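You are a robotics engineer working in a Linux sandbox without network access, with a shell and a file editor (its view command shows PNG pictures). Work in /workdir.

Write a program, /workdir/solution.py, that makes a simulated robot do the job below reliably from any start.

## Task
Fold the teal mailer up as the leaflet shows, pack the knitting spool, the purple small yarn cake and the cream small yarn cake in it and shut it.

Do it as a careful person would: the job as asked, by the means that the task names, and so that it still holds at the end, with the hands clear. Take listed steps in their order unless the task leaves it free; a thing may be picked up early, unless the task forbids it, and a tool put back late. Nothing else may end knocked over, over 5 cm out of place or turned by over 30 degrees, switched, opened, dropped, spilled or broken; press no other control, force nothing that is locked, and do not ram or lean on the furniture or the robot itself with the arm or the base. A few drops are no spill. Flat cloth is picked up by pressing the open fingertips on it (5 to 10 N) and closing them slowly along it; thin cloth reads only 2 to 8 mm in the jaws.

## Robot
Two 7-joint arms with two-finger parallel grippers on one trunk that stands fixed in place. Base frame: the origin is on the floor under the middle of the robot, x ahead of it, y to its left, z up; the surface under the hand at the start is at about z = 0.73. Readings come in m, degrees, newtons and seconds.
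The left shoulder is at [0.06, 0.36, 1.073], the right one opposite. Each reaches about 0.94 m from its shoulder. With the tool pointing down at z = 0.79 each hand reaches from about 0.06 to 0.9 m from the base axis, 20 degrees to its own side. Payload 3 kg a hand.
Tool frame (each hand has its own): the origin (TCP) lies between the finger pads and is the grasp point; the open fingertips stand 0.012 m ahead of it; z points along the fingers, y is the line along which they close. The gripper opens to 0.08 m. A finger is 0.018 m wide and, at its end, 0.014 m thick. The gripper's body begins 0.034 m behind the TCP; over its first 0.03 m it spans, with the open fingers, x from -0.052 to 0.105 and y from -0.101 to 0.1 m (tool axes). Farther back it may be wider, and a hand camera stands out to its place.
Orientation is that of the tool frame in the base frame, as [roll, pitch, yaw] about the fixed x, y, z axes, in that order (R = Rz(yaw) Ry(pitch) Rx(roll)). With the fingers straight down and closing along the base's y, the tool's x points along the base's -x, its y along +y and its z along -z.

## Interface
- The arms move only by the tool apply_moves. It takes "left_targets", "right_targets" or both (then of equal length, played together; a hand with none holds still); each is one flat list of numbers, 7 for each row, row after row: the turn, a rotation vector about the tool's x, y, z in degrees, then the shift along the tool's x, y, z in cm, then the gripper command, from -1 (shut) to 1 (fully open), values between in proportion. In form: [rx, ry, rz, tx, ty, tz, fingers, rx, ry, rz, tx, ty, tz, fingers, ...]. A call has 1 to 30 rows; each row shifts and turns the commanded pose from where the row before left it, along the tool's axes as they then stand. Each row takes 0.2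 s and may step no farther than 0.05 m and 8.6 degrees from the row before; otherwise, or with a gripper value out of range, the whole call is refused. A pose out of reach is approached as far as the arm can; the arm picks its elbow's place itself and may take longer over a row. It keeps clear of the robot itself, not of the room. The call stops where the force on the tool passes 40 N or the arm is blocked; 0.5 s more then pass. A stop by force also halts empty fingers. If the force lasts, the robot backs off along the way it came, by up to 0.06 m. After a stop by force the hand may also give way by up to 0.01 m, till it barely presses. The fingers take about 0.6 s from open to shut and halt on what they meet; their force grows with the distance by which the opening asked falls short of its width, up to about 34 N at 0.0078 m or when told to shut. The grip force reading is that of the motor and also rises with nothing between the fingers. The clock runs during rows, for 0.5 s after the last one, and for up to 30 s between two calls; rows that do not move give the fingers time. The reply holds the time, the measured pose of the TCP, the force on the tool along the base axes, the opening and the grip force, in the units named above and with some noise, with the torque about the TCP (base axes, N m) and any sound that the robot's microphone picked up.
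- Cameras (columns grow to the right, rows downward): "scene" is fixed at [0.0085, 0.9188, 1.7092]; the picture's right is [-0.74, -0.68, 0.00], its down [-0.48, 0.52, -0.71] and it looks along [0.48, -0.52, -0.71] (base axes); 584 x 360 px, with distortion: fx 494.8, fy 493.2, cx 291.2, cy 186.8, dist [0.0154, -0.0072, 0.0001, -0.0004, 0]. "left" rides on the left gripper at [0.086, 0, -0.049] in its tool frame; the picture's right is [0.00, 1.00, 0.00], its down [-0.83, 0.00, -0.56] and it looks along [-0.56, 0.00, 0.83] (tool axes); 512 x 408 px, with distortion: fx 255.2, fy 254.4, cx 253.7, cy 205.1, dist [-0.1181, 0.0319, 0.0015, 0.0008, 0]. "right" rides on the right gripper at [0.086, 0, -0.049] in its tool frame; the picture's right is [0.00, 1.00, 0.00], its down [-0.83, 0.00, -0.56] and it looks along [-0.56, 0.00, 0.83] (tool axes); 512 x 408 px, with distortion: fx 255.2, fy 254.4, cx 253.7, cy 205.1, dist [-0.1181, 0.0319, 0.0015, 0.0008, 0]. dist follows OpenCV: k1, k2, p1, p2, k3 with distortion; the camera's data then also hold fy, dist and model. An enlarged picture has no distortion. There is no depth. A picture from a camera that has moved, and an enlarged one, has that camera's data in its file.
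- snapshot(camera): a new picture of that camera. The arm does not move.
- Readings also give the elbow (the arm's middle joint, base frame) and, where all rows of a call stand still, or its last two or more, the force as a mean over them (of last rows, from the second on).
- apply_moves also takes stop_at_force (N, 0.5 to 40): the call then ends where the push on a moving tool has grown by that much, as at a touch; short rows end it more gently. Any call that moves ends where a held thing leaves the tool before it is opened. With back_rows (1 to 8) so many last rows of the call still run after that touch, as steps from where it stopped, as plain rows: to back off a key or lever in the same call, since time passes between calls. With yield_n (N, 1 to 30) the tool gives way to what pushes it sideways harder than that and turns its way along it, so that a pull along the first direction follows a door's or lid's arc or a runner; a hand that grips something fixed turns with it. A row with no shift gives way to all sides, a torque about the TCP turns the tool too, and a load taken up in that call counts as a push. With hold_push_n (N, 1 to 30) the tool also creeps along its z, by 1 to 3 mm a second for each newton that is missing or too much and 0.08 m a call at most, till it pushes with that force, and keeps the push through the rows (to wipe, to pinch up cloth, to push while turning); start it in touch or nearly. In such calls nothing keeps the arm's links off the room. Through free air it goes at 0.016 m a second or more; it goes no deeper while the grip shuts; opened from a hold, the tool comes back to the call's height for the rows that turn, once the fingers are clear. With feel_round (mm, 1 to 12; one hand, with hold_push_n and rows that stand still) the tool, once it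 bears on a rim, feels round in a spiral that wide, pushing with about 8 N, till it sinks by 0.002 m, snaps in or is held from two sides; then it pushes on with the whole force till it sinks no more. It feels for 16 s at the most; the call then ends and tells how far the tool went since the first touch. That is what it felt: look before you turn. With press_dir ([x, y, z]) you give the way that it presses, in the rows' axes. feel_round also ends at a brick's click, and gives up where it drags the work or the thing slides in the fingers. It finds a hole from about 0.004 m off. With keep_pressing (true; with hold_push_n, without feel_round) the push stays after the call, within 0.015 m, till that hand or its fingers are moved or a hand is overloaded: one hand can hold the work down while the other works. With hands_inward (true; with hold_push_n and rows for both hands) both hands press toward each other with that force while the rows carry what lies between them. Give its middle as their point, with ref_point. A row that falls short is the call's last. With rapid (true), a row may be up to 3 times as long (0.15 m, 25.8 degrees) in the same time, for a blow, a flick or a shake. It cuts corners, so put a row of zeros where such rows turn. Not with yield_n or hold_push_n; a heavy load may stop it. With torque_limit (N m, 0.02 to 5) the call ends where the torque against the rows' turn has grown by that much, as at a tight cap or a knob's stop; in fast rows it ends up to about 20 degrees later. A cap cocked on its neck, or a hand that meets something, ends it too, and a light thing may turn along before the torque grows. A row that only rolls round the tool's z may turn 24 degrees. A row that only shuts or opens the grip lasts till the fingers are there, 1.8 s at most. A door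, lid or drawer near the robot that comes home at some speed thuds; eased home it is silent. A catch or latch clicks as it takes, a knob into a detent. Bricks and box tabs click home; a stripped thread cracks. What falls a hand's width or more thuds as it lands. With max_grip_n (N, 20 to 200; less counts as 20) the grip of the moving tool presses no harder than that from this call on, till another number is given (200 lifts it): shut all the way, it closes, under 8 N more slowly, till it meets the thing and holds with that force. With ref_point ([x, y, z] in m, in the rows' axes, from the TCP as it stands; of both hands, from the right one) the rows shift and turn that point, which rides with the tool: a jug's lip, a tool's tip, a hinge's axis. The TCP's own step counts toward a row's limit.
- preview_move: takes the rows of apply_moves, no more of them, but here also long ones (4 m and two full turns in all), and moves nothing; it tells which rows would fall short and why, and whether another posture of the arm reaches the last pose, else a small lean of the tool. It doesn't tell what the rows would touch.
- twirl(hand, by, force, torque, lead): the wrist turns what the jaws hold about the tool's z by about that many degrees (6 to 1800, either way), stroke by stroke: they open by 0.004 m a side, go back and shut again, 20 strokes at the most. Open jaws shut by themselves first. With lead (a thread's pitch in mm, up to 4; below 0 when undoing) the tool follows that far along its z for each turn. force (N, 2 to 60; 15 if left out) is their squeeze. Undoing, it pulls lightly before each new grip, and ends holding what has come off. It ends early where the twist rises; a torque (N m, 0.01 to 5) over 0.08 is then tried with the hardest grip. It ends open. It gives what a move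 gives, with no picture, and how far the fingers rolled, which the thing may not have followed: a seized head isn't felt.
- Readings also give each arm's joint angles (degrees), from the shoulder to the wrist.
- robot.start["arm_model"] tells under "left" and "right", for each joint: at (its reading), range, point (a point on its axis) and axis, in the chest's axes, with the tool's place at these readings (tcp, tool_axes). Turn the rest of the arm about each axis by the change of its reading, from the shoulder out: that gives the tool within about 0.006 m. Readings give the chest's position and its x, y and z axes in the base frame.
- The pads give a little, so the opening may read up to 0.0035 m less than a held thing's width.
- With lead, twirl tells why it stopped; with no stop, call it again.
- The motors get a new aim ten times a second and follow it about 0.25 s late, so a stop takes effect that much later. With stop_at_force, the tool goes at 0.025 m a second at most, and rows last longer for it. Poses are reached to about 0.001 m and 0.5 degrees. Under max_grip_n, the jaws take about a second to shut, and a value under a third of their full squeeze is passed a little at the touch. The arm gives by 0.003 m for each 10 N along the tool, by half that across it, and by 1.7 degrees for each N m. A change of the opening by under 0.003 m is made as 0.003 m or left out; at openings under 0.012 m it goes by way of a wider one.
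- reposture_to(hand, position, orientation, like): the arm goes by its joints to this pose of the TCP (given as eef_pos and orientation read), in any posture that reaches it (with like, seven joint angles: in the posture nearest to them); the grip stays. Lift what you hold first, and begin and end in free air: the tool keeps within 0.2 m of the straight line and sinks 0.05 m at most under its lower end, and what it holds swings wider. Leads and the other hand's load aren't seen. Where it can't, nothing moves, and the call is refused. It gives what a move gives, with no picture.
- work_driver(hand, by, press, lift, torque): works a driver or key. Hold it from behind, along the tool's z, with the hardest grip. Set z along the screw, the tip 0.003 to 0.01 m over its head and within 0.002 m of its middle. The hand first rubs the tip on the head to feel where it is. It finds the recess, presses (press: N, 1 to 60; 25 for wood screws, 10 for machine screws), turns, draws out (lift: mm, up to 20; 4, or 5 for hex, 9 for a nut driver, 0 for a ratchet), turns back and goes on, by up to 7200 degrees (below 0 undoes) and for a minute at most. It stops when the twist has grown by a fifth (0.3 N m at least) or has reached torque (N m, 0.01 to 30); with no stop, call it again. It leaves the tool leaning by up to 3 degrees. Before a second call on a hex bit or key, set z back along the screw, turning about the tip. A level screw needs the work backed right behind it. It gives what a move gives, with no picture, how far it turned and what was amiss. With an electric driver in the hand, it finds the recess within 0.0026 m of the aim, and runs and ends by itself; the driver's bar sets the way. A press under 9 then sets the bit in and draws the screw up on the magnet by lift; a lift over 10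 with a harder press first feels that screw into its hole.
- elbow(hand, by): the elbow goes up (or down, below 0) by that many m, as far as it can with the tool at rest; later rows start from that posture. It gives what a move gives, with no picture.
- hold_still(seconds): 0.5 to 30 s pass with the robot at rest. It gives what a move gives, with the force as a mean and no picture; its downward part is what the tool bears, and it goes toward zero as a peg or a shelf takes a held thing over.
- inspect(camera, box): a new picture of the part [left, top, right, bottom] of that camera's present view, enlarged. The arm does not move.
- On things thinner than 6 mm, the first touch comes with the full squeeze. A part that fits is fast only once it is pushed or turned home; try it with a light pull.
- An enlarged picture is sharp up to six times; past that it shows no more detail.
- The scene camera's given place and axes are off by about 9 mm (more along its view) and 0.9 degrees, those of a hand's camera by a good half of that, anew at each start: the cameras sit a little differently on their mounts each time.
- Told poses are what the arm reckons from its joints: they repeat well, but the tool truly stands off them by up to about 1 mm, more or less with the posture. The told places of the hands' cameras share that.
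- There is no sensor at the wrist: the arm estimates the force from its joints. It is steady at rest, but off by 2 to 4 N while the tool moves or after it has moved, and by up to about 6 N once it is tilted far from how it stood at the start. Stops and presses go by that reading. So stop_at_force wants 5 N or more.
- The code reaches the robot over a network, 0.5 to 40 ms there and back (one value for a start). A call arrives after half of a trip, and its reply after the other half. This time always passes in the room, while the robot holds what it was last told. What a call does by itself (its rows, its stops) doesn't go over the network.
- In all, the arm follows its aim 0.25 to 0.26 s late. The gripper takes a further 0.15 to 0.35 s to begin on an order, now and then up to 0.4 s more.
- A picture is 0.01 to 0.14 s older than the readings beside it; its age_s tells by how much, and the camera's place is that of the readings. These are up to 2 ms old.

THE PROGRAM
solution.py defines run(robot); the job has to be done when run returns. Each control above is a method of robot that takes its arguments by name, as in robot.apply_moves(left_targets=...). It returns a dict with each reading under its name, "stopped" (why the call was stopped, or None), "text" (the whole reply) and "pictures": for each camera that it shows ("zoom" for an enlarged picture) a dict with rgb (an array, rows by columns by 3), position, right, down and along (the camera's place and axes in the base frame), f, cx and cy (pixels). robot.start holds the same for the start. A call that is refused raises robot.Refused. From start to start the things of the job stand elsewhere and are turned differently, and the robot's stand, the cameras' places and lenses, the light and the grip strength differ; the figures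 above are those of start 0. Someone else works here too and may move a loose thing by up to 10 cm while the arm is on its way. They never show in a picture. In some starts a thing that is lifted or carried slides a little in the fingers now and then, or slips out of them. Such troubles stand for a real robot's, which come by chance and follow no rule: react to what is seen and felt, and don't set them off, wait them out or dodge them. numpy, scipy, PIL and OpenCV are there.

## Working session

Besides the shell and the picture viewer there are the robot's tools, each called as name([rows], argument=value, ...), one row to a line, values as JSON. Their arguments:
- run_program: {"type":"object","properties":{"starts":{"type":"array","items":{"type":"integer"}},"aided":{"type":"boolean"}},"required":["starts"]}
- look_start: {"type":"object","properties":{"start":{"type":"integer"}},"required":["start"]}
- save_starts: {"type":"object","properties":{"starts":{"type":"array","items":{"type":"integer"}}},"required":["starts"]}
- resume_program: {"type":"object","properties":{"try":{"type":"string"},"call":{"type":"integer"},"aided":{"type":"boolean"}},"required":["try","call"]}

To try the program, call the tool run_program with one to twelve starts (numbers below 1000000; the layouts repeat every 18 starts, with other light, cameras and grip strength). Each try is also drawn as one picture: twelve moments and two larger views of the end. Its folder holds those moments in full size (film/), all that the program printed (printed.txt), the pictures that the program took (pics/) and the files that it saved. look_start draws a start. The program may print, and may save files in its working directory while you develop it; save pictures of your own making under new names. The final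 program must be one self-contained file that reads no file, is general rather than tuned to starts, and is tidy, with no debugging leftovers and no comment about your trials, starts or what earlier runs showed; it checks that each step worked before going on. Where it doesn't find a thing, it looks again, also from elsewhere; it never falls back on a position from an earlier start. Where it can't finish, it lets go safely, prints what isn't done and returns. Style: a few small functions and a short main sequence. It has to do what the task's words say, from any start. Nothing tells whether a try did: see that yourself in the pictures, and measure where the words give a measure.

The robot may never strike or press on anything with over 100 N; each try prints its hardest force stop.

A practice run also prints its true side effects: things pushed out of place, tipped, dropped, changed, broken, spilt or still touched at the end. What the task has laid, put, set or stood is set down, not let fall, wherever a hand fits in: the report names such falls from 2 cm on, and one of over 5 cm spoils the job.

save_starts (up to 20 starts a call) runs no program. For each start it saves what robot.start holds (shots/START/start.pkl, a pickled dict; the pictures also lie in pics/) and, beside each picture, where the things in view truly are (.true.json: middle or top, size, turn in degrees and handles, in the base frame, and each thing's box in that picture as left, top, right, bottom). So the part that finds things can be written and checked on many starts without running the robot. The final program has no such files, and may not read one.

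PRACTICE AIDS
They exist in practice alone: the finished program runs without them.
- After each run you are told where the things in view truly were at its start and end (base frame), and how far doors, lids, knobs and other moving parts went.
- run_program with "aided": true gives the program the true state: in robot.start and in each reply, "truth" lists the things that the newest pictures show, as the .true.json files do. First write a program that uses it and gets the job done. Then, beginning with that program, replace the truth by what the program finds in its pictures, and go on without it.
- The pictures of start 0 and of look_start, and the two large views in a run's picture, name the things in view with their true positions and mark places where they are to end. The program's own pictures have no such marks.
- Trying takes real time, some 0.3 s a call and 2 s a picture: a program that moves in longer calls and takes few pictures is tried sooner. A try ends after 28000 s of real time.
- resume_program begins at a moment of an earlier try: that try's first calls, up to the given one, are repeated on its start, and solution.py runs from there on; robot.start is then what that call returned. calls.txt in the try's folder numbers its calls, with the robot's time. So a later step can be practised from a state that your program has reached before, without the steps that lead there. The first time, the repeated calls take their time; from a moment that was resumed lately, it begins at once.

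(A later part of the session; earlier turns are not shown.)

```bash
cd /workdir; sed -n 1,330p dev/src/c_ops.py
```

```text
# ---------------------------------------------------------------- looking

def viewpoint(target, heading, lean, distance):
    """The way point from which a hand's camera, on the side `heading`, looks at that x and y of the table."""
    R = attitude(heading, lean, heading + 180)
    return np.append(target[:2], TABLE) - R @ (distance * np.array([-0.56, 0, 0.83]) + [86, 0, -49]), R, 80


def station(box, hand, swing=0, distance=380):
    """A hand's place for looking at the mailer, high up on its own side."""
    heading = 100 + swing if hand == 'left' else 260 - swing
    return viewpoint(box.world([0, 35, 0]), heading, (350 - distance) / 10, distance)


def survey(rig):
    """Find the flat blank and the table's edge, and learn from the blank how the cameras sit on the hands."""
    for target in ((560, 180), (600, 60), (600, 300)):
        rig.mounts = {h: np.zeros(6) for h in HANDS}
        rig.move(left=viewpoint(target, 180, 15, 420), right=viewpoint((600, -250), 180, 15, 380))
        first = rig.view('left')
        box = locate([first], Mailer.fromkeys([*PANELS, *PLACE], 0.0))
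        x, y = np.clip(box.world([0, 50, 0])[:2], (500, 100), (620, 220))
        views = {h: [] for h in HANDS}
        for swing, lean, back, apart in ((0, 12, 0, 135), (160, 12, 60, 135), (80, -3, 0, 0)):
            rig.move(left=viewpoint((x - back, y + apart), 180 - swing, lean, 370),
                     right=viewpoint((x - back, y - apart), 180 + swing, lean, 370))
            for hand in HANDS:
                views[hand].append(rig.view(hand))
        box, match, mounts = refine(views['left'] + views['right'], box, PLACE, views.values())
        if match > 0.85:
            rig.mounts = dict(zip(HANDS, mounts))
            first.remount(rig.mounts['left'])
            return box, table_edge(first)
    raise Trouble('the flat mailer is not found')


def look(rig, box, *angles):
    """Bring the mailer's place and these angles up to date."""
    for swing, least in ((0, 0.66), (25, 0.62), (0, 0.55)):
        rig.go(**{h: station(box, h, swing) for h in HANDS})
        views = [rig.view(h) for h in HANDS]
        seen, match = fit(views, box, angles)
        if match >= least:
            box.update(seen)
            return views
    raise Trouble('the mailer is not seen in the shape that it should have')


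# ---------------------------------------------------------------- holding and sliding

def side_hand(s):
    return 'right' if s > 0 else 'left'


def hold_down(rig, box, hand, spot, R, tool=(0, 0, TIP), newtons=20.0, width=80, level=0, shove=9):
    """Press the fingertips on a panel that lies flat; a leaning hand also shoves it the way that it points."""
    rig.move(**{hand: [box.at([*spot, level + z], R, width, tool) for z in (110, 16)]})
    rig.move(step=4, **{hand: box.at([*spot, level + 8], R, width, tool)})
    unloaded, rig.holder = rig.load(hand), hand
    rig.move(step=3, **{hand: box.at([*spot, level - 1], R, width, tool)})
    rig.press(hand, newtons, unloaded)
    p, R, _ = rig.aim[hand]
    rig.move(step=2, **{hand: (p + R[:, 2] * [shove, shove, 0], R, width)})


def let_go(rig, height=90):
    """Take the hand that holds the mailer off it."""
    hand, rig.holder = rig.holder, None
    if hand:
        rig.lift(hand, 3.5, step=2, loose=2)
        if rig.aim[hand][2] < 40:
            rig.jaws(hand, 40)
        rig.lift(hand, 10, step=5, loose=2)
        rig.lift(hand, height)


def pinch(rig, hand, way, thickness):
    """Grip a standing wall, and press it onto the table."""
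    rig.move(**{hand: way[0]})
    rig.move(step=15, **{hand: way[1:]})
    rig.holder = hand
    rig.jaws(hand, 0)
    rig.lift(hand, -4, step=2)
    if abs(rig.width(hand) - thickness) > 1.6:
        raise Trouble('the wall is not between the fingers')


def hold_front(rig, box, s):
    R = attitude(90 - 90 * s, 30, 90 - 90 * s)
    pinch(rig, side_hand(s), [box.at([s * u, v, z], R, 50) for u, v, z in ((66, -90, 130), (56, -60, 75), (56, -56.5, 35))], 3)


def hold_side(rig, box, s):
    R = attitude(-90, 25, -90)
    pinch(rig, side_hand(s), [box.at([s * 90, v, z], R, 28) for v, z in ((-80, 135), (-45, 72), (-36, 46))], 9.5)


def tipped(rig, box, s, angle):
    """The holder's way point that tips side s up about the other side's bottom edge."""
    p, R, width = rig.aim[rig.holder]
    tip, pivot = rot('z', box['yaw']) @ rot('y', -angle * s) @ rot('z', -box['yaw']), box.world([-s * 93.4, 0, 0])
    return pivot + tip @ (p - pivot) + [0, 0, 4], tip @ R, width


def slide(rig, box, goal, step):
    """Move the holding hand so that the mailer goes along to the goal's x, y and yaw."""
    p, R, w = rig.aim[rig.holder]
    spot, R = box.local(p), rot('z', -box['yaw']) @ R
    places = np.linspace([box[k] for k in PLACE], goal, int(abs(goal[2] - box['yaw']) / 5) + 2)
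    rig.move(step=step, **{rig.holder: [box.changed(zip(PLACE, q)).at(spot, R, w, (0, 0, 0)) for q in places]})
    box.update(zip(PLACE, goal))


def bring(rig, box, place):
    """Slide the mailer to that x, y and yaw: while flat under the fingertips, which slip, and later by a wall."""
    gain = 1.0
    for _ in range(12):
        now = np.array([box[k] for k in PLACE])
        if np.all(np.abs(place - now) < (11, 14, 5)):
            return
        way = (place - now) * (1, 1, gain)
        way[2] = np.clip(way[2], -110, 110)
        if box['front'] < 45:
            rig.move(right=station(box, 'right', 0, 450))
            hold_down(rig, box, 'left', (-30, 20), attitude(180), newtons=10)
            slide(rig, box, now + way, 12)
            box.update(zip(PLACE, place))
        else:
            rig.move(left=station(box.changed({'y': max(box['y'], place[1])}), 'left', 0, 450))
            (hold_side if box['outer', 1] > 80 else hold_front)(rig, box, 1)
            rig.lift('right', 3.5, step=2)
            slide(rig, box, now + way, 20)
            rig.lift('right', -3.5, step=2)
        let_go(rig)
        look(rig, box, 'front')
        if abs(way[2]) > 5:
            gain = 1 / np.clip((box['yaw'] - now[2]) / way[2], 0.25, 1)
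    raise Trouble('the mailer does not slide into place')


# ---------------------------------------------------------------- front and back wall

class Flap:
    """A panel that lies flat and turns up about a crease, worked by the outer face of one finger."""

    def __init__(self, box, hand, hinge, out, length, camera, width):
        self.box, self.hand, self.length, self.width = box, hand, length, width
        self.hinge, self.out, self.R = np.array([*hinge, SKIN]), np.append(cs(out), 0), attitude(camera)
        self.tool = (0, -np.sign(self.R[:, 1] @ self.out) * (width / 2 + FINGER), TIP)

    def at(self, ahead, up):
        return self.box.at(self.hinge + ahead * self.out + [0, 0, up], self.R, self.width, self.tool)

    def arc(self, angle, squeeze=0.0, below=0.0):
        """The finger against the panel's edge, its tip `below` that, pushed in by `squeeze`."""
        c, s = cs(angle)
        if angle > 90:
            return self.at((self.length - below) * c + SKIN * s - squeeze, (self.length - below) * s - SKIN * c)
        return self.at((self.length - squeeze) * c + SKIN * s, (self.length - squeeze) * s - SKIN * c - below)


def prise(rig, flap, angle, squeeze, curl=0.0):
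    """Lift a flat panel by the friction of a finger on its edge, so that it stays a little open."""
    hand, length = flap.hand, flap.length
    rig.move(**{hand: [flap.at(length + 8, 110), flap.at(length + 8, 6)]})
    rig.move(step=3, **{hand: flap.at(length + 3, -2.3)})
    rig.move(step=1.5, **{hand: flap.at(length - squeeze, -2.3)})
    steps = np.linspace(0, angle, int(np.radians(angle) * length / 5) + 2)[1:]
    rig.move(step=8, **{hand: [flap.arc(a, squeeze + curl * a / angle) for a in steps]})
    rig.move(step=8, **{hand: [flap.arc(angle - 8, -2), flap.arc(angle - 15, -10), flap.arc(angle / 3, -20)]})


def front_wall(rig, box):
    hold_down(rig, box, 'left', (-30, 35), attitude(-90, 40, 90), (-8, 0, TIP))
    flap, start = Flap(box, 'right', (38, -56.5), -90, 54.5, 0, 80), box['front']
    if start < 22:
        prise(rig, flap, 70, 5.5)
        start = 28
    else:
        rig.move(right=[flap.at(80, 110), flap.at(80, 30)])
    rig.move(right=flap.arc(start, -14, 9))
    rig.move(step=40, right=[flap.arc(a, 1.5, 9) for a in np.linspace(start, 150, 19)])
    rig.wait(6)
    rig.move(step=40, right=[flap.arc(a, -3, 9) for a in range(142, 60, -10)] + [flap.at(45, 45), flap.at(80, 150)])


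def prise_lid(rig, box):
    """The lid is too long to raise the back wall from flat, so its own crease is opened first."""
    flap = Flap(box, 'left', (-10, 111.5), 90, 158.5, 180, 0)
    rig.move(left=flap.at(166, 150))
    hold_down(rig, box, 'right', (15, 82), attitude(60, 32, -120), (-8, 0, TIP), width=45)
    prise(rig, flap, 44, 5.5, 2.5)


def hold_right_side(rig, box):
    hold_down(rig, box, 'right', (180, 0), attitude(0, 15, 0), (3, 0, TIP), newtons=25)


def raise_lid(rig, box):
    """Lift the tuck's edge on one pad, grip it, and swing lid and back wall up, so that a finger fits behind them."""
    def way(angle, reach, width):
        lean = np.interp(angle, [55, 125], [10, -30])
        return box.at([0, *([56.5, SKIN] + reach * cs(angle))], attitude(180, lean, 90), width, (0, width / 2, TIP - 16))
    hold_right_side(rig, box)
    edge = 55 * cs(box['back']) + 158.5 * cs(box['back'] + box['lid'])
    start, reach = bearing(edge), np.linalg.norm(edge)
    rig.move(left=[way(start + 25, reach + 45, 80), way(start + 2, reach + 14, 80)])
    rig.move(step=4, left=way(start, reach - 7, 80))
    rig.move(step=12, loose=2, left=[way(a, reach - 7, np.interp(a, [55, 75], [80, 0])) for a in np.linspace(start, 75, 16)])
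    rig.jaws('left', 0)
    if not 1.5 < rig.width('left') < 4.5:
        raise Trouble('the tuck is not between the fingers')
    rig.move(step=20, left=[way(a, 208, 0) for a in range(80, 121, 5)])
    rig.wait(2)
    rig.move(step=25, left=[way(a, 208, 0) for a in range(115, 64, -5)])
    rig.move(step=15, loose=2, left=[way(65, 208, 0), way(60, 210, 60), way(55, 214, 80), way(58, 275, 80)])


def back_wall(rig, box):
    """Bend the back wall over the base, and meanwhile the lid backward, which keeps it out of the way.

    The left fingertip bears on the lid's root and a little downward, so that the mailer does not slide."""
    def behind(v, z, lean):
        return box.at([15, v, z], attitude(90, lean, 90), 0, (-8, 0, TIP))

    def under(angle, reach=128):
        return box.at([20, *([13, 35] + reach * cs(angle))], attitude(-90, 40, -90), 0, (-7, 0, TIP))
    hold_right_side(rig, box)
    rig.move(left=[behind(*k) for k in ((265, 230, -5), (265, 95, -5), (235, 62, 8), (190, 52, 22), (140, 50, 30))])
    arc = [behind(*([56.5, SKIN] + reach * cs(angle)), 30) for angle, reach in np.linspace((52, 65), (146, 60), 13)]
    rig.move(step=12, left=arc)
    if rig.load('left') < 4:
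        raise Trouble('the back wall is not under the fingers')
    let_go(rig, 80)
    rig.move(right=[box.at([170, -130, 110], attitude(-45, 10, -90), 0), under(168, 200), under(172)])
    rig.move(step=25, right=[under(a) for a in range(164, 103, -10)])
    rig.wait(2)
    rig.move(step=12, left=arc[:3:-1] + [behind(110, 58, 30), behind(190, 60, 20)])
    rig.move(right=box.at([150, -150, 200], attitude(-90), 80), left=behind(230, 240, -5))


# ---------------------------------------------------------------- ears and side walls

def ears(rig, box, s):
    """Bend both ears of side s into the box, the back one with a finger's outer face."""
    def back(a, gap=0.0, z=30.0, r=38.0):
        heading, (u, v) = 90 - s * (90 + min(a, 90)), [90, 56.5] + r * cs(-a) + (SKIN + gap) * cs(90 - a)
        return box.at([s * u, v, z], attitude(heading, 30, heading), 80, (-7 * np.clip(a / 10 - 9, 0, 1), s * 54, TIP))

    def front(a, gap=0.0, z=28.0, r=38.0):
        u, v = [90, -56.5] + r * cs(a) + (SKIN + gap + np.abs(cs(a)) @ [8.6, 7]) * cs(a - 90)
        return box.at([s * u, v, z], attitude(-90), 80, (0, s * 47, TIP))
    hand = side_hand(s)
    hold_front(rig, box, -s)
    for name, way, entry in (('back ear', back, [back(0, 15, 150, 90), back(0, 15, 32, 70), back(0, 15)]),
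                             ('front ear', front, [front(0, 20, 80), front(0, 20)])):
        if box[name, s] < 65:
            rig.move(**{hand: entry})
            rig.move(step=15, **{hand: [way(a) for a in np.linspace(0, 150, 15)]})
            rig.wait(2)
            rig.move(step=15, **{hand: [way(a) for a in range(140, 89, -10)] + [way(90, 25), way(90, 25, 75)]})


def raise_side(rig, box, s):
    """The holder tips side s off the table, so that a finger gets under its edge and swings it up."""
    hand, holder = side_hand(s), rig.holder
    flap, held = Flap(box, hand, (s * 93.4, 0), 90 - 90 * s, 114.3, -90, 40), rig.aim[holder]
    rig.move(**{hand: flap.at(130, 90), holder: tipped(rig, box, s, 4)})
    rig.move(**{hand: flap.at(124, 5)})
    rig.move(step=3, **{hand: [flap.at(118, 3), flap.at(110, 3)]})
    rig.move(step=2, turn=1, **{hand: flap.arc(10, 5, 17), holder: held})
    rig.move(step=15, **{hand: [flap.arc(a, np.interp(a, [10, 60], [5, 8]), 15) for a in range(15, 96, 5)]})


def roll_over(rig, box, s):
    """The inboard fingertip turns the inner wall down, while the other finger backs the outer wall."""
    def way(bend, reach, lean, backing):
        slope = 91 + bend
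        clear = 0.3 + FINGER * max(0, cs(slope + lean)[1])
        u, z = [92.4, 56.2] + 6.7 * cs(91 + bend / 2) + reach * cs(slope) + clear * cs(slope - 90)
        width = 40 if bend <= 90 else (94.7 + backing - u) / cs(lean)[0]
        return box.at([s * u, 0, z], attitude(-90, lean, 90 - 90 * s), width, (0, s * width / 2, TIP))
    keys = [(15, 38, 0, 0), (45, 34, 8, 0), (70, 28, 16, 0), (90, 24, 22, 8), (110, 24, 22, 2), (130, 31, 17, 0), (148, 42, 6, 0)]
    hand = side_hand(s)
    if box['outer', s] > 25:   # it has sprung back part way, or stands without its tabs being home
        keys = keys[4:] if box['outer', s] < 80 else keys[6:]
        wide = [box.at([s * u, 0, z], attitude(-90, 22, 90 - 90 * s), 80, (0, -s * 40, TIP)) for u, z in ((150, 130), (140, 36), (97, 41))]
        rig.move(**{hand: wide[0]})
        rig.move(step=8, loose=3, **{hand: wide[1:] + [way(*keys[0])]})
    for first, last in zip(keys, keys[1:]):
        rig.move(step=8, loose=3, **{hand: [way(*k) for k in np.linspace(first, last, 5)]})


def latch(rig, box, s, home):
    """Squeeze the doubled wall, then press its ridge with the palm, till `home` clicks have been heard.

    Shut jaws would lock the layers, so under the palm the inboard finger alone keeps the tabs over their slots."""
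    def go(*way, step=3):
        rig.move(step=step, turn=2, loose=3, **{hand: [box.at([s * u, 0, z], attitude(-90), width) for u, z, width in way]})
    hand = side_hand(s)
    go((83.5, 18, 22), step=2)
    for u in (105, 106, 104, 107, 103):
        go((88, 19.5, 14))
        unloaded = np.clip(rig.load(hand), -3, 3)
        rig.jaws(hand, 0, 8)
        go((90, 19, 13), (90, 19, 13), (u, 18, 26), (u, 18, 26), (u, 10, 26))
        rig.press(hand, 28, unloaded)
        go((u - 2, 17, 26))
        if rig.clicks >= home:
            break
    go((92, 20, 30))
    go((92, 100, 30), step=45)
    if rig.clicks < home:
        raise Trouble('the tabs have not clicked home')


def side_wall(rig, box, s, home):
    hold_front(rig, box, -s)
    if box['outer', s] < 25:
        raise_side(rig, box, s)
    roll_over(rig, box, s)
    box.update({('outer', s): 52, ('ridge', s): 45, ('inner', s): 62})   # how it springs back unless it latches
    latch(rig, box, s, home)
    box.update({'front': 89.5, 'back': 89, ('front ear', s): 89.5, ('back ear', s): 89.5, ('ridge', s): 90, ('inner', s): 90})


# ---------------------------------------------------------------- packing
```

```bash
cd /workdir; sed -n '331,$p' dev/src/c_ops.py
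```

```text
class Thing:
    """What goes into the box: how it is found and held, where it is let go, and where it is then pushed."""

    def __init__(self, name, finder, width, hold, height, lean, spot, turn, end):
        self.name, self.finder, self.width, self.hold, self.height = name, finder, width, hold, height
        self.lean, self.spot, self.turn, self.end = lean, spot, turn, end

    def find(self, view, low, high):
        """Its x and y and the way it points, if it shows between those two corners."""
        found = self.finder(view.above(low, np.int32(high - low), self.height + 5))
        return found and (low + found[0], found[1])


THINGS = (Thing('the knitting spool', find_spool, 34, 0, 16, 0, (38, 1), 0, 58),
          Thing('the purple yarn cake', find_purple, 54, 40, 26, 20, (-29, 23), 0, -48),
          Thing('the cream yarn cake', find_cream, 54, 40, 26, 20, (-5.5, -18), 12, -5.5))
SHOULDER = np.array([60, -360])


def seek(rig, thing, edge):
    """Find the thing on the table and look at it from close by; also gives where the other things are."""
    low, high = np.array([edge + 5, -470]), np.array([880, 40])
    for *target, turn in ((min(edge + 210, 690), -200, 0), (edge + 150, -340, 40), (edge + 150, -70, -40), (760, -220, 25)):
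        rig.move(right=viewpoint(target, 180, 12, 370))
        view = rig.view('right')
        places = {t: t.find(view, low, high) for t in THINGS[THINGS.index(thing):]}
        found = places.pop(thing)
        for _ in range(3 if found else 0):
            rough = found[0]
            lean = np.interp(np.linalg.norm(rough - SHOULDER), (650, 910), (20, -15))
            rig.move(right=viewpoint(rough, bearing(SHOULDER - rough) + turn, lean, 225 if rough[1] < -40 else 300))
            found = thing.find(rig.view('right'), np.maximum(rough - 140, low), np.minimum(rough + 140, high))
            if not found:
                break
            if np.linalg.norm(found[0] - rough) < 20:
                return *found, [p[0] for p in places.values() if p]
    raise Trouble(f'{thing.name} is not found')


def grasp_attitude(thing, middle, pointing, others):
    """An attitude within reach that keeps fingers and camera off the other things."""
    home, distance = bearing(SHOULDER - middle), np.linalg.norm(SHOULDER - middle)
    if pointing is not None:
        return attitude(home + (pointing - home + 90) % 180 - 90, np.clip((distance - 755) / 3.5, 0, 20), home)

    def room(heading):
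        parts = [(middle + 42 * cs(heading + 90), 20), (middle - 42 * cs(heading + 90), 20), (middle + 120 * cs(heading), 35)]
        return min([28] + [np.linalg.norm(p - q) - size for p, size in parts for q in others])
    turns = (0, -25, 25, -50, 50, -75, 75) if distance > 520 else (75, -75, 100, -100, 50, -50)
    heading = max((home + turn for turn in turns), key=room)
    return attitude(heading, thing.lean, heading)


def holding(rig, thing):
    return abs(rig.width('right') - (thing.hold or thing.width)) < 4 and rig.reply['right_grasp_force'] > 1.5


def set_down(rig, thing, way):
    """Lower the thing till it stands, and open the jaws."""
    p, R, _ = way
    try:
        rig.move(step=5, stop_at_force=10, right=(p, R, thing.hold))
    except Trouble:
        if rig.pose('right')[0][2] > p[2] + 14:
            raise
    rig.jaws('right', thing.width + 6)
    rig.lift('right', 62 - thing.height, step=20)


def pack(rig, box, thing, edge):
    """Take the thing, set it down in the box where the jaws have room, and push it on to its place."""
    rig.move(left=station(box, 'left', 0, 450))
    middle, pointing, others = seek(rig, thing, edge)
    R = grasp_attitude(thing, middle, pointing, others)
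    grasp = np.append(middle, TABLE + thing.height) - TIP * R[:, 2]
    rig.move(right=[(grasp + [0, 0, z], R, thing.width + 16) for z in (90, 34)])
    rig.move(step=5, stop_at_force=10, right=(grasp, R, thing.width + 16))
    rig.jaws('right', thing.hold, 6)
    rig.lift('right', 75, step=25, loose=2)
    if not holding(rig, thing):
        raise Trouble(f'{thing.name} is not between the fingers')
    heading = thing.turn - 90
    upright = attitude(heading, bearing((-R[2, 2], -R[2, 0])), heading)

    def way(u, z, width, v=thing.spot[1]):
        return box.at([u, v, z], upright, width)
    carried = [rig.aim['right']] + [way(u, 100, thing.hold, -15) for u in (220, thing.spot[0])] + [way(thing.spot[0], thing.height + 62, thing.hold)]
    try:
        rig.move(step=35, right=carried)
        set_down(rig, thing, way(thing.spot[0], thing.height - 1, 0))
    except Trouble:
        if holding(rig, thing):
            rig.move(step=35, right=carried[::-1])
            set_down(rig, thing, (grasp, R, 0))
        raise
    push = thing.end - thing.spot[0]
    if push:
        u, back = thing.spot[0] - np.sign(push) * (thing.width / 2 + FINGER), -8 * np.sign(push)
        rig.move(step=15, right=[way(u + back, 62, 0)] * 3 + [way(u + back, thing.height - 1, 0)])
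        rig.move(step=5, right=[way(u + share * push, thing.height - 1, 0) for share in (1, 0.7)])
    rig.lift('right', 80)
    rig.move(right=way(120, 170, 80, -25))


def packed(box, thing, views):
    """Whether the thing shows at its place in the box."""
    goal = box.world([thing.end, thing.spot[1], 0])[:2]
    found = (thing.find(view, goal - 80, goal + 80) for view in views)
    return any(f and np.linalg.norm(f[0] - goal) < 18 for f in found)


# ---------------------------------------------------------------- the lid

HINGE = np.array([0, 57, 56.3])   # the middle of the lid's crease


class LidFlap:
    """A wing (s = 1 or -1) or the tuck (s = 0) of the standing lid, and the hand that folds it."""

    def __init__(self, box, s):
        c, n = cs(box['back'] + box['lid'])
        along, self.normal, self.box, self.hand = np.array([0, c, n]), np.array([0, -n, c]), box, side_hand(s)
        if s:
            self.out, self.length, self.lead, self.angle = np.array([s, 0, 0]), 45.0, -7, box['wing', s]
            self.crease, self.give = HINGE + [s * 81.9, 0, 0] + 72 * along, 0
            c, n = cs(25)
            x, z = n * self.out - c * along, -c * self.out - n * along
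        else:
            self.out, self.length, self.lead, self.angle = along, 48.8, 0, box['tuck']
            self.crease, self.give = HINGE + 109.7 * along, 0.75
            x, z = np.array([-1, 0, 0]), -along
        self.R = np.column_stack([x, np.cross(z, x), z])

    def point(self, out, ahead):
        return self.crease + out * self.out + ahead * self.normal

    def pinch(self, angle, reach, width, push=0.0):
        """The jaws on the flap's two faces, `reach` from its crease; the lid gives, so that the arms stay apart."""
        spin = Rot.from_rotvec(np.cross(self.out, self.normal) * angle, degrees=True).as_matrix()
        back = rot('x', -self.give * max(angle - 22, 0))
        return self.box.at(HINGE + back @ (self.point(*(reach * cs(angle) - [push, 0])) - HINGE), back @ spin @ self.R, width)

    def edge(self, angle, push):
        """The end of the front finger on the flap's edge, and past a right angle its corner on the flap."""
        width, front = self.length - 4, np.sign(self.R[:, 1] @ self.normal)
        out, ahead = self.length * cs(angle) - [0, 9] if angle < 90 else (self.length - 9) * cs(angle)
        return self.box.at(self.point(out + SKIN * cs(angle)[1] - push, ahead), self.R, width, (self.lead, front * width / 2, TIP))

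    def squeeze(self, depth, width):
        """The jaws over both the lid and the folded flap."""
        return self.box.at(self.point(-depth, width / 2 - SKIN), self.R, width, (self.lead, 0, TIP))


def crease(rig, flap, push, depth, width):
    """Bend the flap a little in the jaws, push it round by its edge and squeeze it toward the lid."""
    def go(way, **options):
        rig.move(loose=4, **{flap.hand: way}, **options)
    start = max(flap.angle, 21)
    go(flap.pinch(0, 110, 40))
    if flap.angle < 12:
        go(flap.pinch(0, 20, 40), step=15)
        go([flap.pinch(0, 20, 0)] * 5)
        if abs(rig.width(flap.hand) - 3) > 1.6:
            raise Trouble('the flap is not between the fingers')
        go([flap.pinch(a, 20, 0, push) for a in range(0, 50, 7)])
        go([flap.pinch(a, 20, 0) for a in (42, 35, 28, 22)] + [flap.pinch(22, 20, 40)] * 4 + [flap.pinch(21, 65, 40)])
    go(flap.edge(start, -12), step=20)
    go([flap.edge(start, 0)] + [flap.edge(max(start, a), 1 + push) for a in range(21, 118, 6)], step=6)
    go([flap.squeeze(*k) for k in np.linspace((20, flap.length - 7), (depth, width), 6)] + [flap.squeeze(depth, width)] * 3)
    rig.wait(3)


def wing(rig, box, s):
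    flap = LidFlap(box, s)
    rig.move(**{flap.hand: station(box, flap.hand, 0, 450)})
    hold_side(rig, box, -s)
    if s < 0:   # this rolls the spool clear of where the right wing comes down
        rig.move(step=4, right=[tipped(rig, box, 1, 8)] * 5 + [rig.aim['right']])
    crease(rig, flap, 0, 30, 18)
    rig.move(step=15, loose=4, **{flap.hand: [flap.squeeze(30, 45)] * 3 + [flap.squeeze(depth, 55) for depth in (15, -15, -70)]})


def shut(rig, box):
    """Swing the lid down and steer the tuck in. Only the tuck's spring holds the lid, so it is creased lightly."""
    def on_lid(slope, width, press=0.0, reach=55.0):
        """The rear fingertip on the lid, which stands at `slope` from shut."""
        v, z = HINGE[1:] + reach * cs(180 - slope) + (SKIN - press) * cs(90 - slope)
        return box.at([0, v, z], attitude(180), width, (0, width / 2, TIP))

    def steer(slope, tuck):
        """The jaws astride the lid's corner, the front fingertip on the tuck's face, holding it at that angle."""
        (c, n), (down, ahead) = cs(slope), cs(slope + 90 - tuck)
        free = min(54.7, 36 * down / n)
        return on_lid(slope, free * (c + n * ahead / down) + SKIN * (1 + n), 0, 109.7 - free)

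    def go(way, step):
        rig.move(step=step, loose=4, left=way)
    slope = 180 - box['back'] - box['lid']
    rig.move(left=station(box, 'left', 0, 450))
    hold_down(rig, box, 'right', (95, -18), attitude(0, 35, 0), (0, -47, TIP), level=58, shove=2)
    if slope > 60:
        crease(rig, LidFlap(box, 0), 1, 19, 35)
        go([steer(a, 122) for a in np.linspace(min(slope, 90), 55, 9)], 6)
        go([steer(*k) for k in np.linspace((50, 122), (31, 119), 5)], 6)
    else:   # the lid has come up again
        go([on_lid(slope, 80, -90), on_lid(slope + 10, 80)], 30)
    if 25 < slope <= 60:
        go([on_lid(26, 80)] + [steer(26, a) for a in range(74, 119, 4)], 6)
    if slope > 25:
        go([steer(*k) for k in ((26, 118), (22, 114))], 4)
        go([steer(*k) for k in ((18, 106), (14, 92))], 4)
    go([on_lid(a, 70) for a in (10, 5, 0)] + [on_lid(0, 70, 4)], 2)
    rig.wait(3)
    go([on_lid(a, 70) for a in (0, 6)], 2)
    go([on_lid(a, 80) for a in (12, 40)], 6)
    rig.lift('left', 70)
    rig.move(left=station(box, 'left'))


def press_ridges(rig, box):
    """Being gripped lifts the inner walls a little in their slots."""
    for s in (1, -1):
        hold_down(rig, box, side_hand(s), (s * 92, 0), attitude(90 - 90 * s), newtons=27, width=50, level=58)
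        let_go(rig)
        rig.move(**{side_hand(s): station(box, side_hand(s))})


# ---------------------------------------------------------------- the job

def back_off(rig):
    """Open both hands and draw them back from whatever they touch, the holding hand last."""
    hands, rig.holder = sorted(HANDS, key=lambda hand: hand == rig.holder), None
    for hand in hands:
        p, R, width = rig.aim[hand]
        if p[2] < TABLE + 230:
            with suppress(Trouble):
                rig.jaws(hand, min(max(width, rig.width(hand)) + 20, 80))
            with suppress(Trouble):
                rig.move(step=15, loose=3, **{hand: (p - 60 * R[:, 2], R, rig.aim[hand][2])})


def attempt(rig, box, place, action, expected, check=None):
    """Act and look, till the angles in `expected`, given as name: (value, tolerance), are seen."""
    why = 'it did not stay as it should'
    for _ in range(6):
        try:
            if place:
                bring(rig, box, place)
            action()
            box.update({name: value for name, (value, _) in expected.items()})
            let_go(rig)
        except Trouble as trouble:
            why = trouble
            back_off(rig)
        views = look(rig, box, *expected)
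        if all(abs(box[name] - value) < most for name, (value, most) in expected.items()) and (not check or check(views)):
            return
    raise Trouble(why)


def steps(rig, box, edge):
    """The job's steps: a name, the place where both hands reach the work, the action, and what is to be seen then."""
    def both(part, *angle):
        return {(part, s): angle for s in (1, -1)}
    place = (min(edge + 110, 595), 178, -50)
    yield 'the front wall', place, lambda: front_wall(rig, box), {'front': (83, 14), **both('front ear', -6, 25)}
    yield "the lid's crease", place, lambda: prise_lid(rig, box), {'lid': (14, 8)}
    yield 'raising the lid', place, lambda: raise_lid(rig, box), {'back': (40, 16), 'lid': (28, 16)}
    yield 'the back wall', place, lambda: back_wall(rig, box), {'back': (82, 12), 'lid': (-13, 11), 'front': (80, 20), **both('back ear', -6, 25)}
    place = (max(edge + 70, 585), 260, -90)
    for s in (-1, 1):
        yield f'the {side_hand(s)} ears', place, lambda: ears(rig, box, s), {(ear, s): (90, 25) for ear in ('front ear', 'back ear')}
    for s in (1, -1):
        home = rig.clicks + 2
        yield f'the {side_hand(s)} wall', place, lambda: side_wall(rig, box, s, home), {('outer', s): (89.6, 8)}, lambda _: rig.clicks >= home
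    place = (place[0], 170, -78)
    for thing in THINGS:
        yield f'packing {thing.name}', place, lambda: pack(rig, box, thing, edge), {}, lambda views: packed(box, thing, views)
    for s in (1, -1):
        yield f'the {side_hand(s)} wing', place, lambda: wing(rig, box, s), {('wing', s): (92, 20)}
    yield 'shutting the lid', None, lambda: shut(rig, box), {'lid': (91, 40), 'tuck': (90, 130)}, lambda _: box['lid'] > 87.5 and box['tuck'] > 80
    yield 'pressing the side walls home', None, lambda: press_ridges(rig, box), {'lid': (91, 4)}


def run(robot):
    rig, name = Rig(robot), 'finding the mailer'
    try:
        box, edge = survey(rig)
        for name, *step in steps(rig, box, edge):
            attempt(rig, box, *step)
        print('The mailer is folded, packed and shut.')
    except Trouble as why:
        print(f'Not done, from this step on: {name} ({why}).')
        back_off(rig)
```

```bash
cd /workdir; ls; ls runs | tail -30; ls dev; cat dev/tap.py; cat dev/mk.py; cat dev/trace.py; cat dev/odd.py
```

```text
__pycache__
dev
pics
runs
shots
solution.py
start0
v
062_start24
063_start24
064_start24
065_start24
066_start24
067_start24
068_start33
069_start33
070_start31
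071_start33
072_start31
073_start33
074_start33
075_start33
076_start33
077_start33
078_start33
079_start33
080_start33
081_start33
082_start33
083_start33
084_start40
084_start41
084_start44
084_start45
084_start47
084_start48
084_start50
084_start52
aid.py
atlook.py
calls.py
core.py
dry.py
dry2.py
e1.py
e10.py
e2.py
e3.py
e4.py
e5.py
e6.py
e7.py
e8.py
e9.py
e9b.py
ed.py
edges.pkl
extra_probe.py
extra_shut.py
f1.py
f2.py
fdata.py
geo.py
kin.py
kin2.py
layouts.py
lib0.py
log.py
mk.py
mk.sh
near.py
odd.py
ops.py
ops_043.py
over.py
probe_head.py
r1.py
r2.py
rect.py
relook.py
rename.py
see.py
sim.py
src
src_058
src_061
src_067
src_078
src_084
t0.py
t1.py
t2.py
t3.py
tap.py
trace.py
v1.py
v2.py
v3.py
v4.py
v5.py


# ======== development wrapper
import pickle, time
np.set_printoptions(precision=1, suppress=True, linewidth=200)
REC = dict(pics=[], looks=[], states=[], calls=[]); DEV = dict(calls=0, step='survey', T={}, items=[])
TN = {'front': 'front wall', 'back': 'back wall', 'lid': 'lid', 'tuck': 'tuck flap'}
for _s in (1, -1):
    for _k, _n in (('front ear', 'front ear'), ('back ear', 'back ear'), ('outer', 'outer wall'), ('ridge', 'wall top'), ('inner', 'inner wall'), ('wing', 'lid wing')):
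        TN[_k, _s] = side_hand(_s) + ' ' + _n
_print = print; LOG = []
def print(*a, **k):
    LOG.append(' '.join(map(str, a)))
    if 'DONE' in LOG[-1]: _print(LOG[-1][:200])
def short(k): return k if isinstance(k, str) else 'LR'[k[1] > 0] + ''.join(w[0] for w in k[0].split())
class Tap:
    def __init__(s, r): s.r, s.start, s.Refused = r, r.start, r.Refused
    def __getattr__(s, k):
        f = getattr(s.r, k)
        def call(**a):
            r = f(**a); DEV['calls'] += 1; DEV['clock'] = r.get('clock', DEV.get('clock'))
            if k == 'snapshot':
                t = r.get('truth') or []; t = t['things'] if isinstance(t, dict) else t
                REC['pics'].append(dict(hand=a['camera'], step=DEV['step'], pic=r['pictures'][a['camera']], truth=t, call=DEV['calls']))
                DEV['T'].update({e['name']: e for e in t})
                DEV['items'] += [e for e in t if 'cake' in e['name'] or 'spool' in e['name']]
            else:
                DEV['T'] = {}; DEV['items'] = []
                for line in r['text'].split('\n'):
                    if line.startswith('heard') or 'out of reach' in line: print('    ~', DEV['calls'], line[:150])
                if r.get('stopped'): print('    !', DEV['calls'], r['stopped'][:110])
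            return r
        return call
def true_box(T):
    m = T.get('teal mailer')
    if not m: return None
    b = Mailer(x=1000 * m['centre'][0], y=1000 * m['centre'][1], yaw=m['yaw'])
    for s in (1, -1):
        ax = T.get('teal mailer ' + TN['outer', s], {}).get('axis')
        if ax and abs(np.hypot(*ax[:2]) - 1) < 0.01:
            d = (bearing(ax) + 90 * s - b['yaw'] + 180) % 360 - 180
            if abs(d) < 0.8: b['yaw'] += d; break
    b.update({k: T['teal mailer ' + n]['now'] for k, n in TN.items() if 'teal mailer ' + n in T})
    return b
def tell(tag, box, angles=()):
    t = true_box(DEV['T']); out = f"  {tag} c{DEV['calls']} t{DEV.get('clock') or 0:.0f} q{DEV['q']:.2f} at {box['x']:.0f},{box['y']:.0f},{box['yaw']:.1f}"
    if t:
        out += f" err {t.local(box.world([0, 0, 0]))[:2]} {(box['yaw'] - t['yaw'] + 180) % 360 - 180:.1f} "
        out += ' '.join(f"{short(k)}={box[k]:.0f}/{t.get(k, np.nan):.0f}" for k in PANELS if k in angles or (k != 'base' and abs(t.get(k, box[k]) - box[k]) > 6))
        inside = {tuple(t.local(1000 * np.array(e['centre'])).round().astype(int).tolist()) + (round(e['yaw'] - t['yaw']) % 180 if 'spool' in e['name'] else 'c', e['tilt']) for e in DEV['items']}
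        out += ''.join(f' {i}' for i in inside if abs(i[0]) < 100 and abs(i[1]) < 70)
    else: out += ' ' + ' '.join(f'{short(k)}={box[k]:.0f}' for k in angles)
    print(out)
_refine, _look, _seek, _survey, _holding, _packed = refine, look, seek, survey, holding, packed
def refine(*a, **k):
    r = _refine(*a, **k); DEV['q'] = r[1]
    if r[1] < 0.7: print(f'    low match {r[1]:.2f}')
    return r
def look(rig, box, *angles):
    n = len(REC['pics']); REC['looks'].append(dict(before=dict(box), angles=angles, first=n, step=DEV['step'], mounts=rig.mounts))
    v = _look(rig, box, *angles); REC['looks'][-1].update(after=dict(box), last=len(REC['pics'])); tell('look', box, angles); return v
def survey(rig):
    box, edge = _survey(rig); tell(f'survey edge {edge}', box); print('   mounts', *rig.mounts.values()); return box, edge
def seek(rig, thing, edge):
    r = _seek(rig, thing, edge)
    if DEV['items']:
        e = min(DEV['items'], key=lambda e: np.linalg.norm(1000 * np.array(e['centre'][:2]) - r[0]))
        print('  seek', r[0], 'err', r[0] - 1000 * np.array(e['centre'][:2]), r[1] and round((r[1] - e['yaw'] + 90) % 360 - 90), 'z', e['centre'][2], 'tilt', e['tilt'])
    else: print('  seek', r[0], r[1])
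    return r
def holding(rig, thing):
    print(f"  holding {rig.width('right'):.1f} {rig.reply['right_grasp_force']}"); return _holding(rig, thing)
def packed(box, thing, views):
    goal = box.world([thing.end, thing.spot[1], 0])[:2]
    print('  packed?', *[f and box.local(np.append(f[0], 0))[:2] for f in (thing.find(v, goal - 80, goal + 80) for v in views)])
    return _packed(box, thing, views)
_back_off = back_off
def back_off(rig):
    import sys
    print('    back off:', str(sys.exc_info()[1])[:90]); _back_off(rig)
_move = Rig.move
def move(rig, *a, **k):
    import sys
    f = sys._getframe(1)
    while f.f_code.co_name in ('lift', 'jaws', 'move', 'go'): f = f.f_back
    try: return _move(rig, *a, **k)
    finally:
        REC['calls'].append(dict(call=DEV['calls'], t=DEV.get('clock'), by=f.f_code.co_name, hands=[h for h in HANDS if h in k], box=dict(DEV.get('box') or {}), aim=dict(rig.aim),
                                 reply={k: v for k, v in rig.reply.items() if k.startswith(HANDS)}))
Rig.move = move
def run(robot):
    rig, name = Rig(Tap(robot)), 'survey'
    try:
        if RESUME:
            st = pickle.loads(bytes.fromhex(RESUME)); box, edge = Mailer(st['box']), st['edge']; rig.mounts = st['mounts']; DEV['calls'] = st['call']
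        else: box, edge = survey(rig)
        skip = bool(RESUME); DEV['box'] = box
        for name, *step in steps(rig, box, edge):
            if skip:
                if name != st['name']: continue
                skip, rig.holder, rig.aim = False, st['holder'], st['aim']
            DEV['step'] = name; print(name)
            REC['states'].append(dict(name=name, box=dict(box), edge=edge, mounts=rig.mounts, holder=rig.holder, aim=dict(rig.aim), call=DEV['calls']))
            attempt(rig, box, *step)
            if name == UNTIL: return
        print('DONE')
    except Trouble as why:
        print(f'NOT DONE: {name} ({why})'); back_off(rig)
    finally:
        pickle.dump(REC, open('rec.pkl', 'wb')); open('log.txt', 'w').write('\n'.join(LOG) + '\n')
"""mk.py [final] | [run_folder step_name] [until=name]"""
import sys,pickle,os,py_compile
os.chdir('/workdir'); a=sys.argv[1:]
src=''.join(open(f'dev/src/{f}.py').read() for f in('a_core','b_see','c_ops'))
if a!=['final']:
    until=[x[6:] for x in a if x.startswith('until=')]; a=[x for x in a if not x.startswith('until=')]; res=None
    if a:
        st=[s for s in pickle.load(open(f'runs/{a[0]}/rec.pkl','rb'))['states'] if a[1] in s['name']][0]; st['name']=st['name'].replace("the lid's wings",'the right wing'); res=pickle.dumps(st).hex(); print('resume',a[0],'call',st['call'],st['name'])
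    src+=open('dev/tap.py').read()+f'RESUME = {res!r}\nUNTIL = {(until or [None])[0]!r}\n'
    if os.path.exists('dev/extra.py'): src+=open('dev/extra.py').read()
open('solution.py','w').write(src); py_compile.compile('solution.py',doraise=True)
"""trace.py run step_parts(comma) parts(comma): true angles at each look"""
import sys,pickle,glob
steps=sys.argv[2].split(','); parts=sys.argv[3].split(',')
for f in sorted(glob.glob(f'/workdir/runs/{sys.argv[1]}*/rec.pkl')):
    R=pickle.load(open(f,'rb')); out=[]
    for i,L in enumerate(R['looks']):
        if any(s in L['step'] for s in steps) and 'last' in L:
            T={e['name']:e for p in R['pics'][L['first']:L['last']] for e in p['truth']}
            out.append(f"{i}:"+'/'.join(f"{T['teal mailer '+p]['now']:.0f}" if 'teal mailer '+p in T else '?' for p in parts))
    print(f.split('/')[-2],*out)
"""odd.py run: per start the steps with more looks than usual, stops and back-offs"""
import sys,glob,re
for f in sorted(glob.glob(f'/workdir/runs/{sys.argv[1]}*/log.txt')):
    if len(sys.argv)>2 and f.split('/')[-2].split('start')[1] in sys.argv[2:]: continue
    L=open(f).read().split('\n'); out=[]; name='survey'; cur=[]
    def flush():
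        n=sum(l.startswith('  look') for l in cur); bad=[re.sub(r'stopped in row|the force on the tool passed its limit|\(the readings.*|; the comm.*','',l.strip())[:60] for l in cur if (l.startswith('    !') and 'left the tool' not in l) or ('back off' in l and 'passed its' not in l) or 'out of reach' in l]
        low=[l.split()[-1] for l in cur if 'low match' in l]
        if n>1 or bad or len(low)>1: out.append(f"{name.replace('the ','')}: {n} looks {' | '.join(bad)} {'low '+','.join(low) if len(low)>1 else ''}")
    for l in L:
        if l and not l.startswith(' '): flush(); name,cur=l,[]
        else: cur.append(l)
    print(f.split('/')[-2],name[:60]); [print('    ',o) for o in out]
```

View /workdir/start0/pics/000_scene.png

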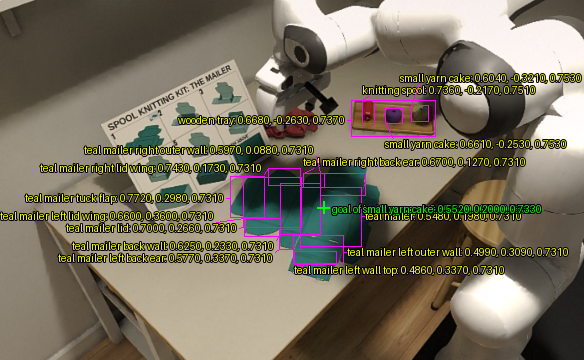

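```bash
cd /workdir; python dev/trace.py 084 "back wall,ears" "back wall,lid,left back ear,right back ear,front wall"; cat runs/084_start40/log.txt | cut -c1-220
```

```text
084_start40 8:84/-6/-7/-7/67 9:?/-6/-7/-7/? 10:?/-5/50/-7/? 11:?/-6/78/-7/? 12:?/-6/80/-7/? 13:?/-6/81/-7/? 14:?/-6/82/-7/? 15:?/-6/82/-7/?
084_start41 7:83/-6/-4/-4/80 8:?/-7/-4/-4/? 9:?/-7/81/-4/? 10:?/-7/81/82/?
084_start44 7:83/-7/-5/-5/80 8:?/-8/-5/-5/? 9:?/-8/80/-5/? 10:?/-8/80/82/?
084_start45 9:83/-8/-7/-7/80 10:?/-8/-7/-7/? 11:?/-8/80/-7/? 12:?/-8/80/81/?
084_start47 10:83/-8/-5/-5/80 11:77/-8/-5/-5/84 12:84/-10/-9/-9/83 13:?/-11/-9/-9/? 14:?/-11/51/-9/? 15:?/-11/80/-9/? 16:?/-11/79/52/? 17:?/-11/79/78/?
084_start48 8:83/-8/-7/-7/80 9:?/-8/-7/-7/? 10:?/-8/81/-7/? 11:?/-8/81/81/?
084_start50 10:83/-9/-8/-8/80 11:?/-10/-8/-8/? 12:?/-9/53/-8/? 13:?/-9/79/-8/? 14:?/-9/79/55/? 15:?/-9/79/79/?
084_start52 9:83/-6/-4/-4/70 10:?/-6/-4/-4/? 11:?/-6/81/-4/? 12:?/-6/81/81/?
  survey edge 379 c11 t13 q0.98 at 524,85,-104.8 err [ 0.4 -1. ] -0.4 
   mounts [ 2.3 -1.2  2.7 -0.2  0.  -0.3] [-2.8 -3.2  6.7 -0.4 -0.   0.3]
the front wall
  look c26 t29 q1.00 at 495,142,-90.5 err [-0.1 -0.7] 0.0 front=-1/0
  look c41 t49 q1.00 at 479,149,-71.2 err [ 0. -1.] -0.3 front=0/0
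  look c56 t70 q0.99 at 472,156,-57.4 err [ 0.3 -0.7] -0.2 front=-0/0
  look c71 t88 q0.98 at 473,169,-50.1 err [-0.1 -1.3] -0.2 front=0/0
    ! 78 stopped in row 3 (left hand): the force on the tool passed its limit at 40 N (the readings are from after the 
    back off: stopped in row 3 (left hand): the force on the tool passed its limit at 40 N (the readings
  look c85 t104 q0.99 at 480,172,-50.4 err [ 0.1 -1. ] -0.1 front=1/0 Rfe=1/0 Lfe=0/nan
    ! 98 stopped in row 19 (left hand): the force on the tool passed its limit at 40 N (the readings are from after the
    back off: stopped in row 19 (left hand): the force on the tool passed its limit at 40 N (the reading
    ~ 100 right hand out of reach, approached as far as the arm can: row 3 (row 3: the arm would meet the other arm; short by 0.012 m and 0.0 degrees)
  look c107 t142 q0.91 at 496,186,-48.0 err [ 0.1 -0.1] -0.1 front=74/73 Rfe=0/-1 Lfe=0/-1
the lid's crease
  look c129 t178 q0.95 at 499,187,-47.4 err [-1.  -0.8] -0.3 lid=13/13
raising the lid
  look c153 t215 q0.92 at 499,188,-47.3 err [ 0.1 -0.7] -0.2 back=32/32 lid=30/30
the back wall
  look c176 t257 q0.95 at 482,173,-47.8 err [ 0.1 -0.6] -0.0 front=68/67 back=83/84 lid=-5/-6 Rbe=-5/-7 Lbe=-6/-7
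the left ears
  look c193 t280 q0.80 at 585,259,-90.3 err [0.5 0.1] -0.3 front=73/nan lid=-17/-6
  look c214 t320 q0.81 at 585,257,-90.6 err [0.3 0.3] 0.0 lid=-19/-5 Lfe=83/84 Lbe=27/50
  look c231 t348 q0.80 at 585,255,-90.6 err [ 1.  -0.7] -0.0 lid=-19/-6 Lfe=86/83 Lbe=58/78
  look c248 t378 q0.79 at 586,252,-90.8 err [ 1.2 -0.4] -0.2 lid=-23/-6 Lfe=80/79 Lbe=58/80
  look c265 t408 q0.78 at 586,250,-90.9 err [0.6 0.3] -0.3 lid=-23/-6 Lfe=78/77 Lbe=60/81
  look c282 t437 q0.79 at 586,249,-91.0 err [ 0.3 -0.6] -0.4 lid=-21/-6 Lfe=78/77 Lbe=64/82
  look c299 t468 q0.80 at 587,247,-91.1 err [ 0.1 -0.4] 0.0 lid=-21/-6 Lfe=85/76 Lbe=61/82
NOT DONE: the left ears (it did not stay as it should)
    back off: it did not stay as it should
```

```bash
cd /workdir; cat dev/extra_probe.py; echo ------; cat dev/extra_shut.py; echo ------; cat dev/atlook.py; echo -----; cat dev/calls.py; echo -----; cat dev/near.py | head -40; cat dev/ed.py
```

```text
def state(rig, box, tag):
    DEV['T'] = {}; rig.robot.snapshot(camera='left'); T = DEV['T']; m = T.get('teal mailer'); g = lambda k: T.get('teal mailer ' + k, {}).get('now')
    p, R = rig.pose('left')
    print(f"  {tag} tip{box.local(p + TIP * R[:, 2])[1:]} w{rig.width('left'):.0f} F{rig.load('left'):.0f} box{box.local(1000 * np.array(m['centre'])) if m else None} tilt{m and m.get('tilt')} lid {g('lid')} tuck {g('tuck flap')}")
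def shut(rig, box):
    def on_lid(slope, reach, width, press=0.0, lean=0.0):
        v, z = HINGE[1:] + reach * cs(180 - slope) + (SKIN - press) * cs(90 - slope)
        return box.at([0, v, z], attitude(180, lean, -90), width, (0, width / 2, TIP))
    def go(way, step):
        rig.move(step=step, turn=5, loose=4, left=way)
    slope, away = 180 - box['back'] - box['lid'], station(box, 'right', 0, 450)
    rig.move(right=away, left=on_lid(slope, 190, 80, -15, 90 - slope))
    go([on_lid(slope, *k, 90 - slope) for k in [(75, 80, -15), (75, 66, 0)] + [(75, 36, 0)] * 3], 12); state(rig, box, 'in')
    for a in np.linspace(slope, 36, 7):
        go([on_lid(a, 63.5, 36, 0, 90 - a)], 8); state(rig, box, f'{a:.0f}')
    for k in np.linspace((63.5, 36, 0, 54), (62, 52, 0, 0), 8)[1:]:
        go([on_lid(36, *k)], 6); state(rig, box, f'lean {k[3]:.0f}')
    raise SystemExit
def attempt(rig, box, place, action, expected, check=None):
    try: action()
    except SystemExit: raise Trouble('end')
def back_off(rig): pass
------

def state(rig, box, tag):
    DEV['T'] = {}; rig.robot.snapshot(camera='left'); T = DEV['T']; m = T.get('teal mailer'); g = lambda k: T.get('teal mailer ' + k, {}).get('now')
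    p, R = rig.pose('left')
    print(f"  {tag} tip{box.local(p + TIP * R[:, 2])[1:]} w{rig.width('left'):.0f} F{rig.load('left'):.0f},{rig.load('right'):.0f} box{box.local(1000 * np.array(m['centre'])) if m else None} tilt{m and m.get('tilt')} lid {g('lid')} tuck {g('tuck flap')}")

_mv = Rig.move
def mv(rig, *a, **k):
    import sys
    _mv(rig, *a, **k)
    if sys._getframe(1).f_code.co_name == 'go' and sys._getframe(2).f_code.co_name == 'shut': state(rig, DEV['box'], 'go')
Rig.move = mv
_attempt = attempt
def attempt(rig, box, place, action, expected, check=None):
    n = [0]
    def act():
        n[0] += 1
        if n[0] > 2: raise SystemExit
        action()
    try: _attempt(rig, box, place, act, expected, check)
    except SystemExit: raise Trouble('twice')
------
"""atlook.py run look_index step: dev build that resumes right after that look"""
import pickle,re,sys,subprocess,glob
run=glob.glob(f'/workdir/runs/{sys.argv[1]}*')[0]; R=pickle.load(open(run+'/rec.pkl','rb')); L=R['looks'][int(sys.argv[2])]; call=R['pics'][L['last']-1]['call']
subprocess.run(['python','/workdir/dev/mk.py'])
st=dict(R['states'][0],name=sys.argv[3],box=L['after'],holder=None,aim=[c for c in R['calls'] if c['call']<=call][-1]['aim'],call=call)
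s=open('/workdir/solution.py').read(); open('/workdir/solution.py','w').write(s.replace('RESUME = None',f"RESUME = '{pickle.dumps(st).hex()}'")); print(run,call)
-----
import sys,pickle
for f in('a_core',): exec(open(f'/workdir/dev/src/{f}.py').read())
np.set_printoptions(precision=1, suppress=True, linewidth=200)
import glob
R=pickle.load(open(glob.glob(f'/workdir/runs/{sys.argv[1]}*/rec.pkl')[0],'rb')); a,b=int(sys.argv[2]),int(sys.argv[3]); both=len(sys.argv)>4 and sys.argv[4]
for c in R['calls']:
    if a<=c['call']<=b and c['box']:
        B=Mailer(c['box']); M=rot('z',B['yaw']); r=c['reply']; out=f"{c['call']} {c['by'][:9]}"
        for h in (HANDS if both=='b' else c['hands']):
            p=1000*np.array(r[h+'_eef_pos']); Q=rot('xyz',r[h+'_orientation'])
            out+=f" |{h[0]} tip{B.local(p+TIP*Q[:,2])} e{(p-c['aim'][h][0])@M} F{np.array(r[h+'_ft_force'])@M} w{1000*r[h+'_gripper_width']:.1f}"
            if both=='j': out+=f" {np.round(r[h+'_joint angles']).astype(int)}"
        print(re.sub(r'\[ +','[',re.sub(' +',' ',out)))
-----
"""near.py run_glob: smallest distance between the two arms' centre lines, by step"""
import sys,pickle,glob
src=open('/workdir/dev/kin.py').read(); exec(src[:src.index("g=lambda")])
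st=pickle.load(open('/workdir/shots/0/start.pkl','rb')); A={h:Arm(st['arm_model'][h]) for h in HANDS}
def line(h,q):
    x,Q,P,_=A[h].fk(np.array(q)); pts=[P[3],P[4]*0+P[5],P[6],x-100*Q[:,2]]
    return np.vstack([np.linspace(a,b,12) for a,b in zip(pts,pts[1:])])
if __name__=='__main__':
  for f in sorted(glob.glob(f'/workdir/runs/{sys.argv[1]}*/rec.pkl')):
    R=pickle.load(open(f,'rb')); S=R['states']; best={}
    for c in R['calls']:
        L,Rr=(line(h,c['reply'][h+'_joint angles']) for h in HANDS); D=np.linalg.norm(L[:,None]-Rr[None],axis=2); i,j=np.unravel_index(D.argmin(),D.shape)
        name=([s['name'] for s in S if s['call']<c['call']] or ['survey'])[-1].replace('the ','')[:14]
        best[name]=min(best.get(name,(999,)),(round(D.min()),c['call'],c['by'],round(i/12,1),round(j/12,1)))
    print(f.split('/')[-2],'; '.join(f'{k} {v[0]} c{v[1]} {v[2]} {v[3]}/{v[4]}' for k,v in best.items() if v[0]<190))
def sub(p,pairs):
    p=f'/workdir/dev/src/{p}.py' if '/' not in p else p
    s=open(p).read()
    for a,b in pairs:
        if isinstance(a,tuple):
            i=s.index(a[0]); j=s.index(a[1],i); s=s[:i]+b+s[j:]
        else:
            assert s.count(a)==1,(a,s.count(a)); s=s.replace(a,b)
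    open(p,'w').write(s)
```

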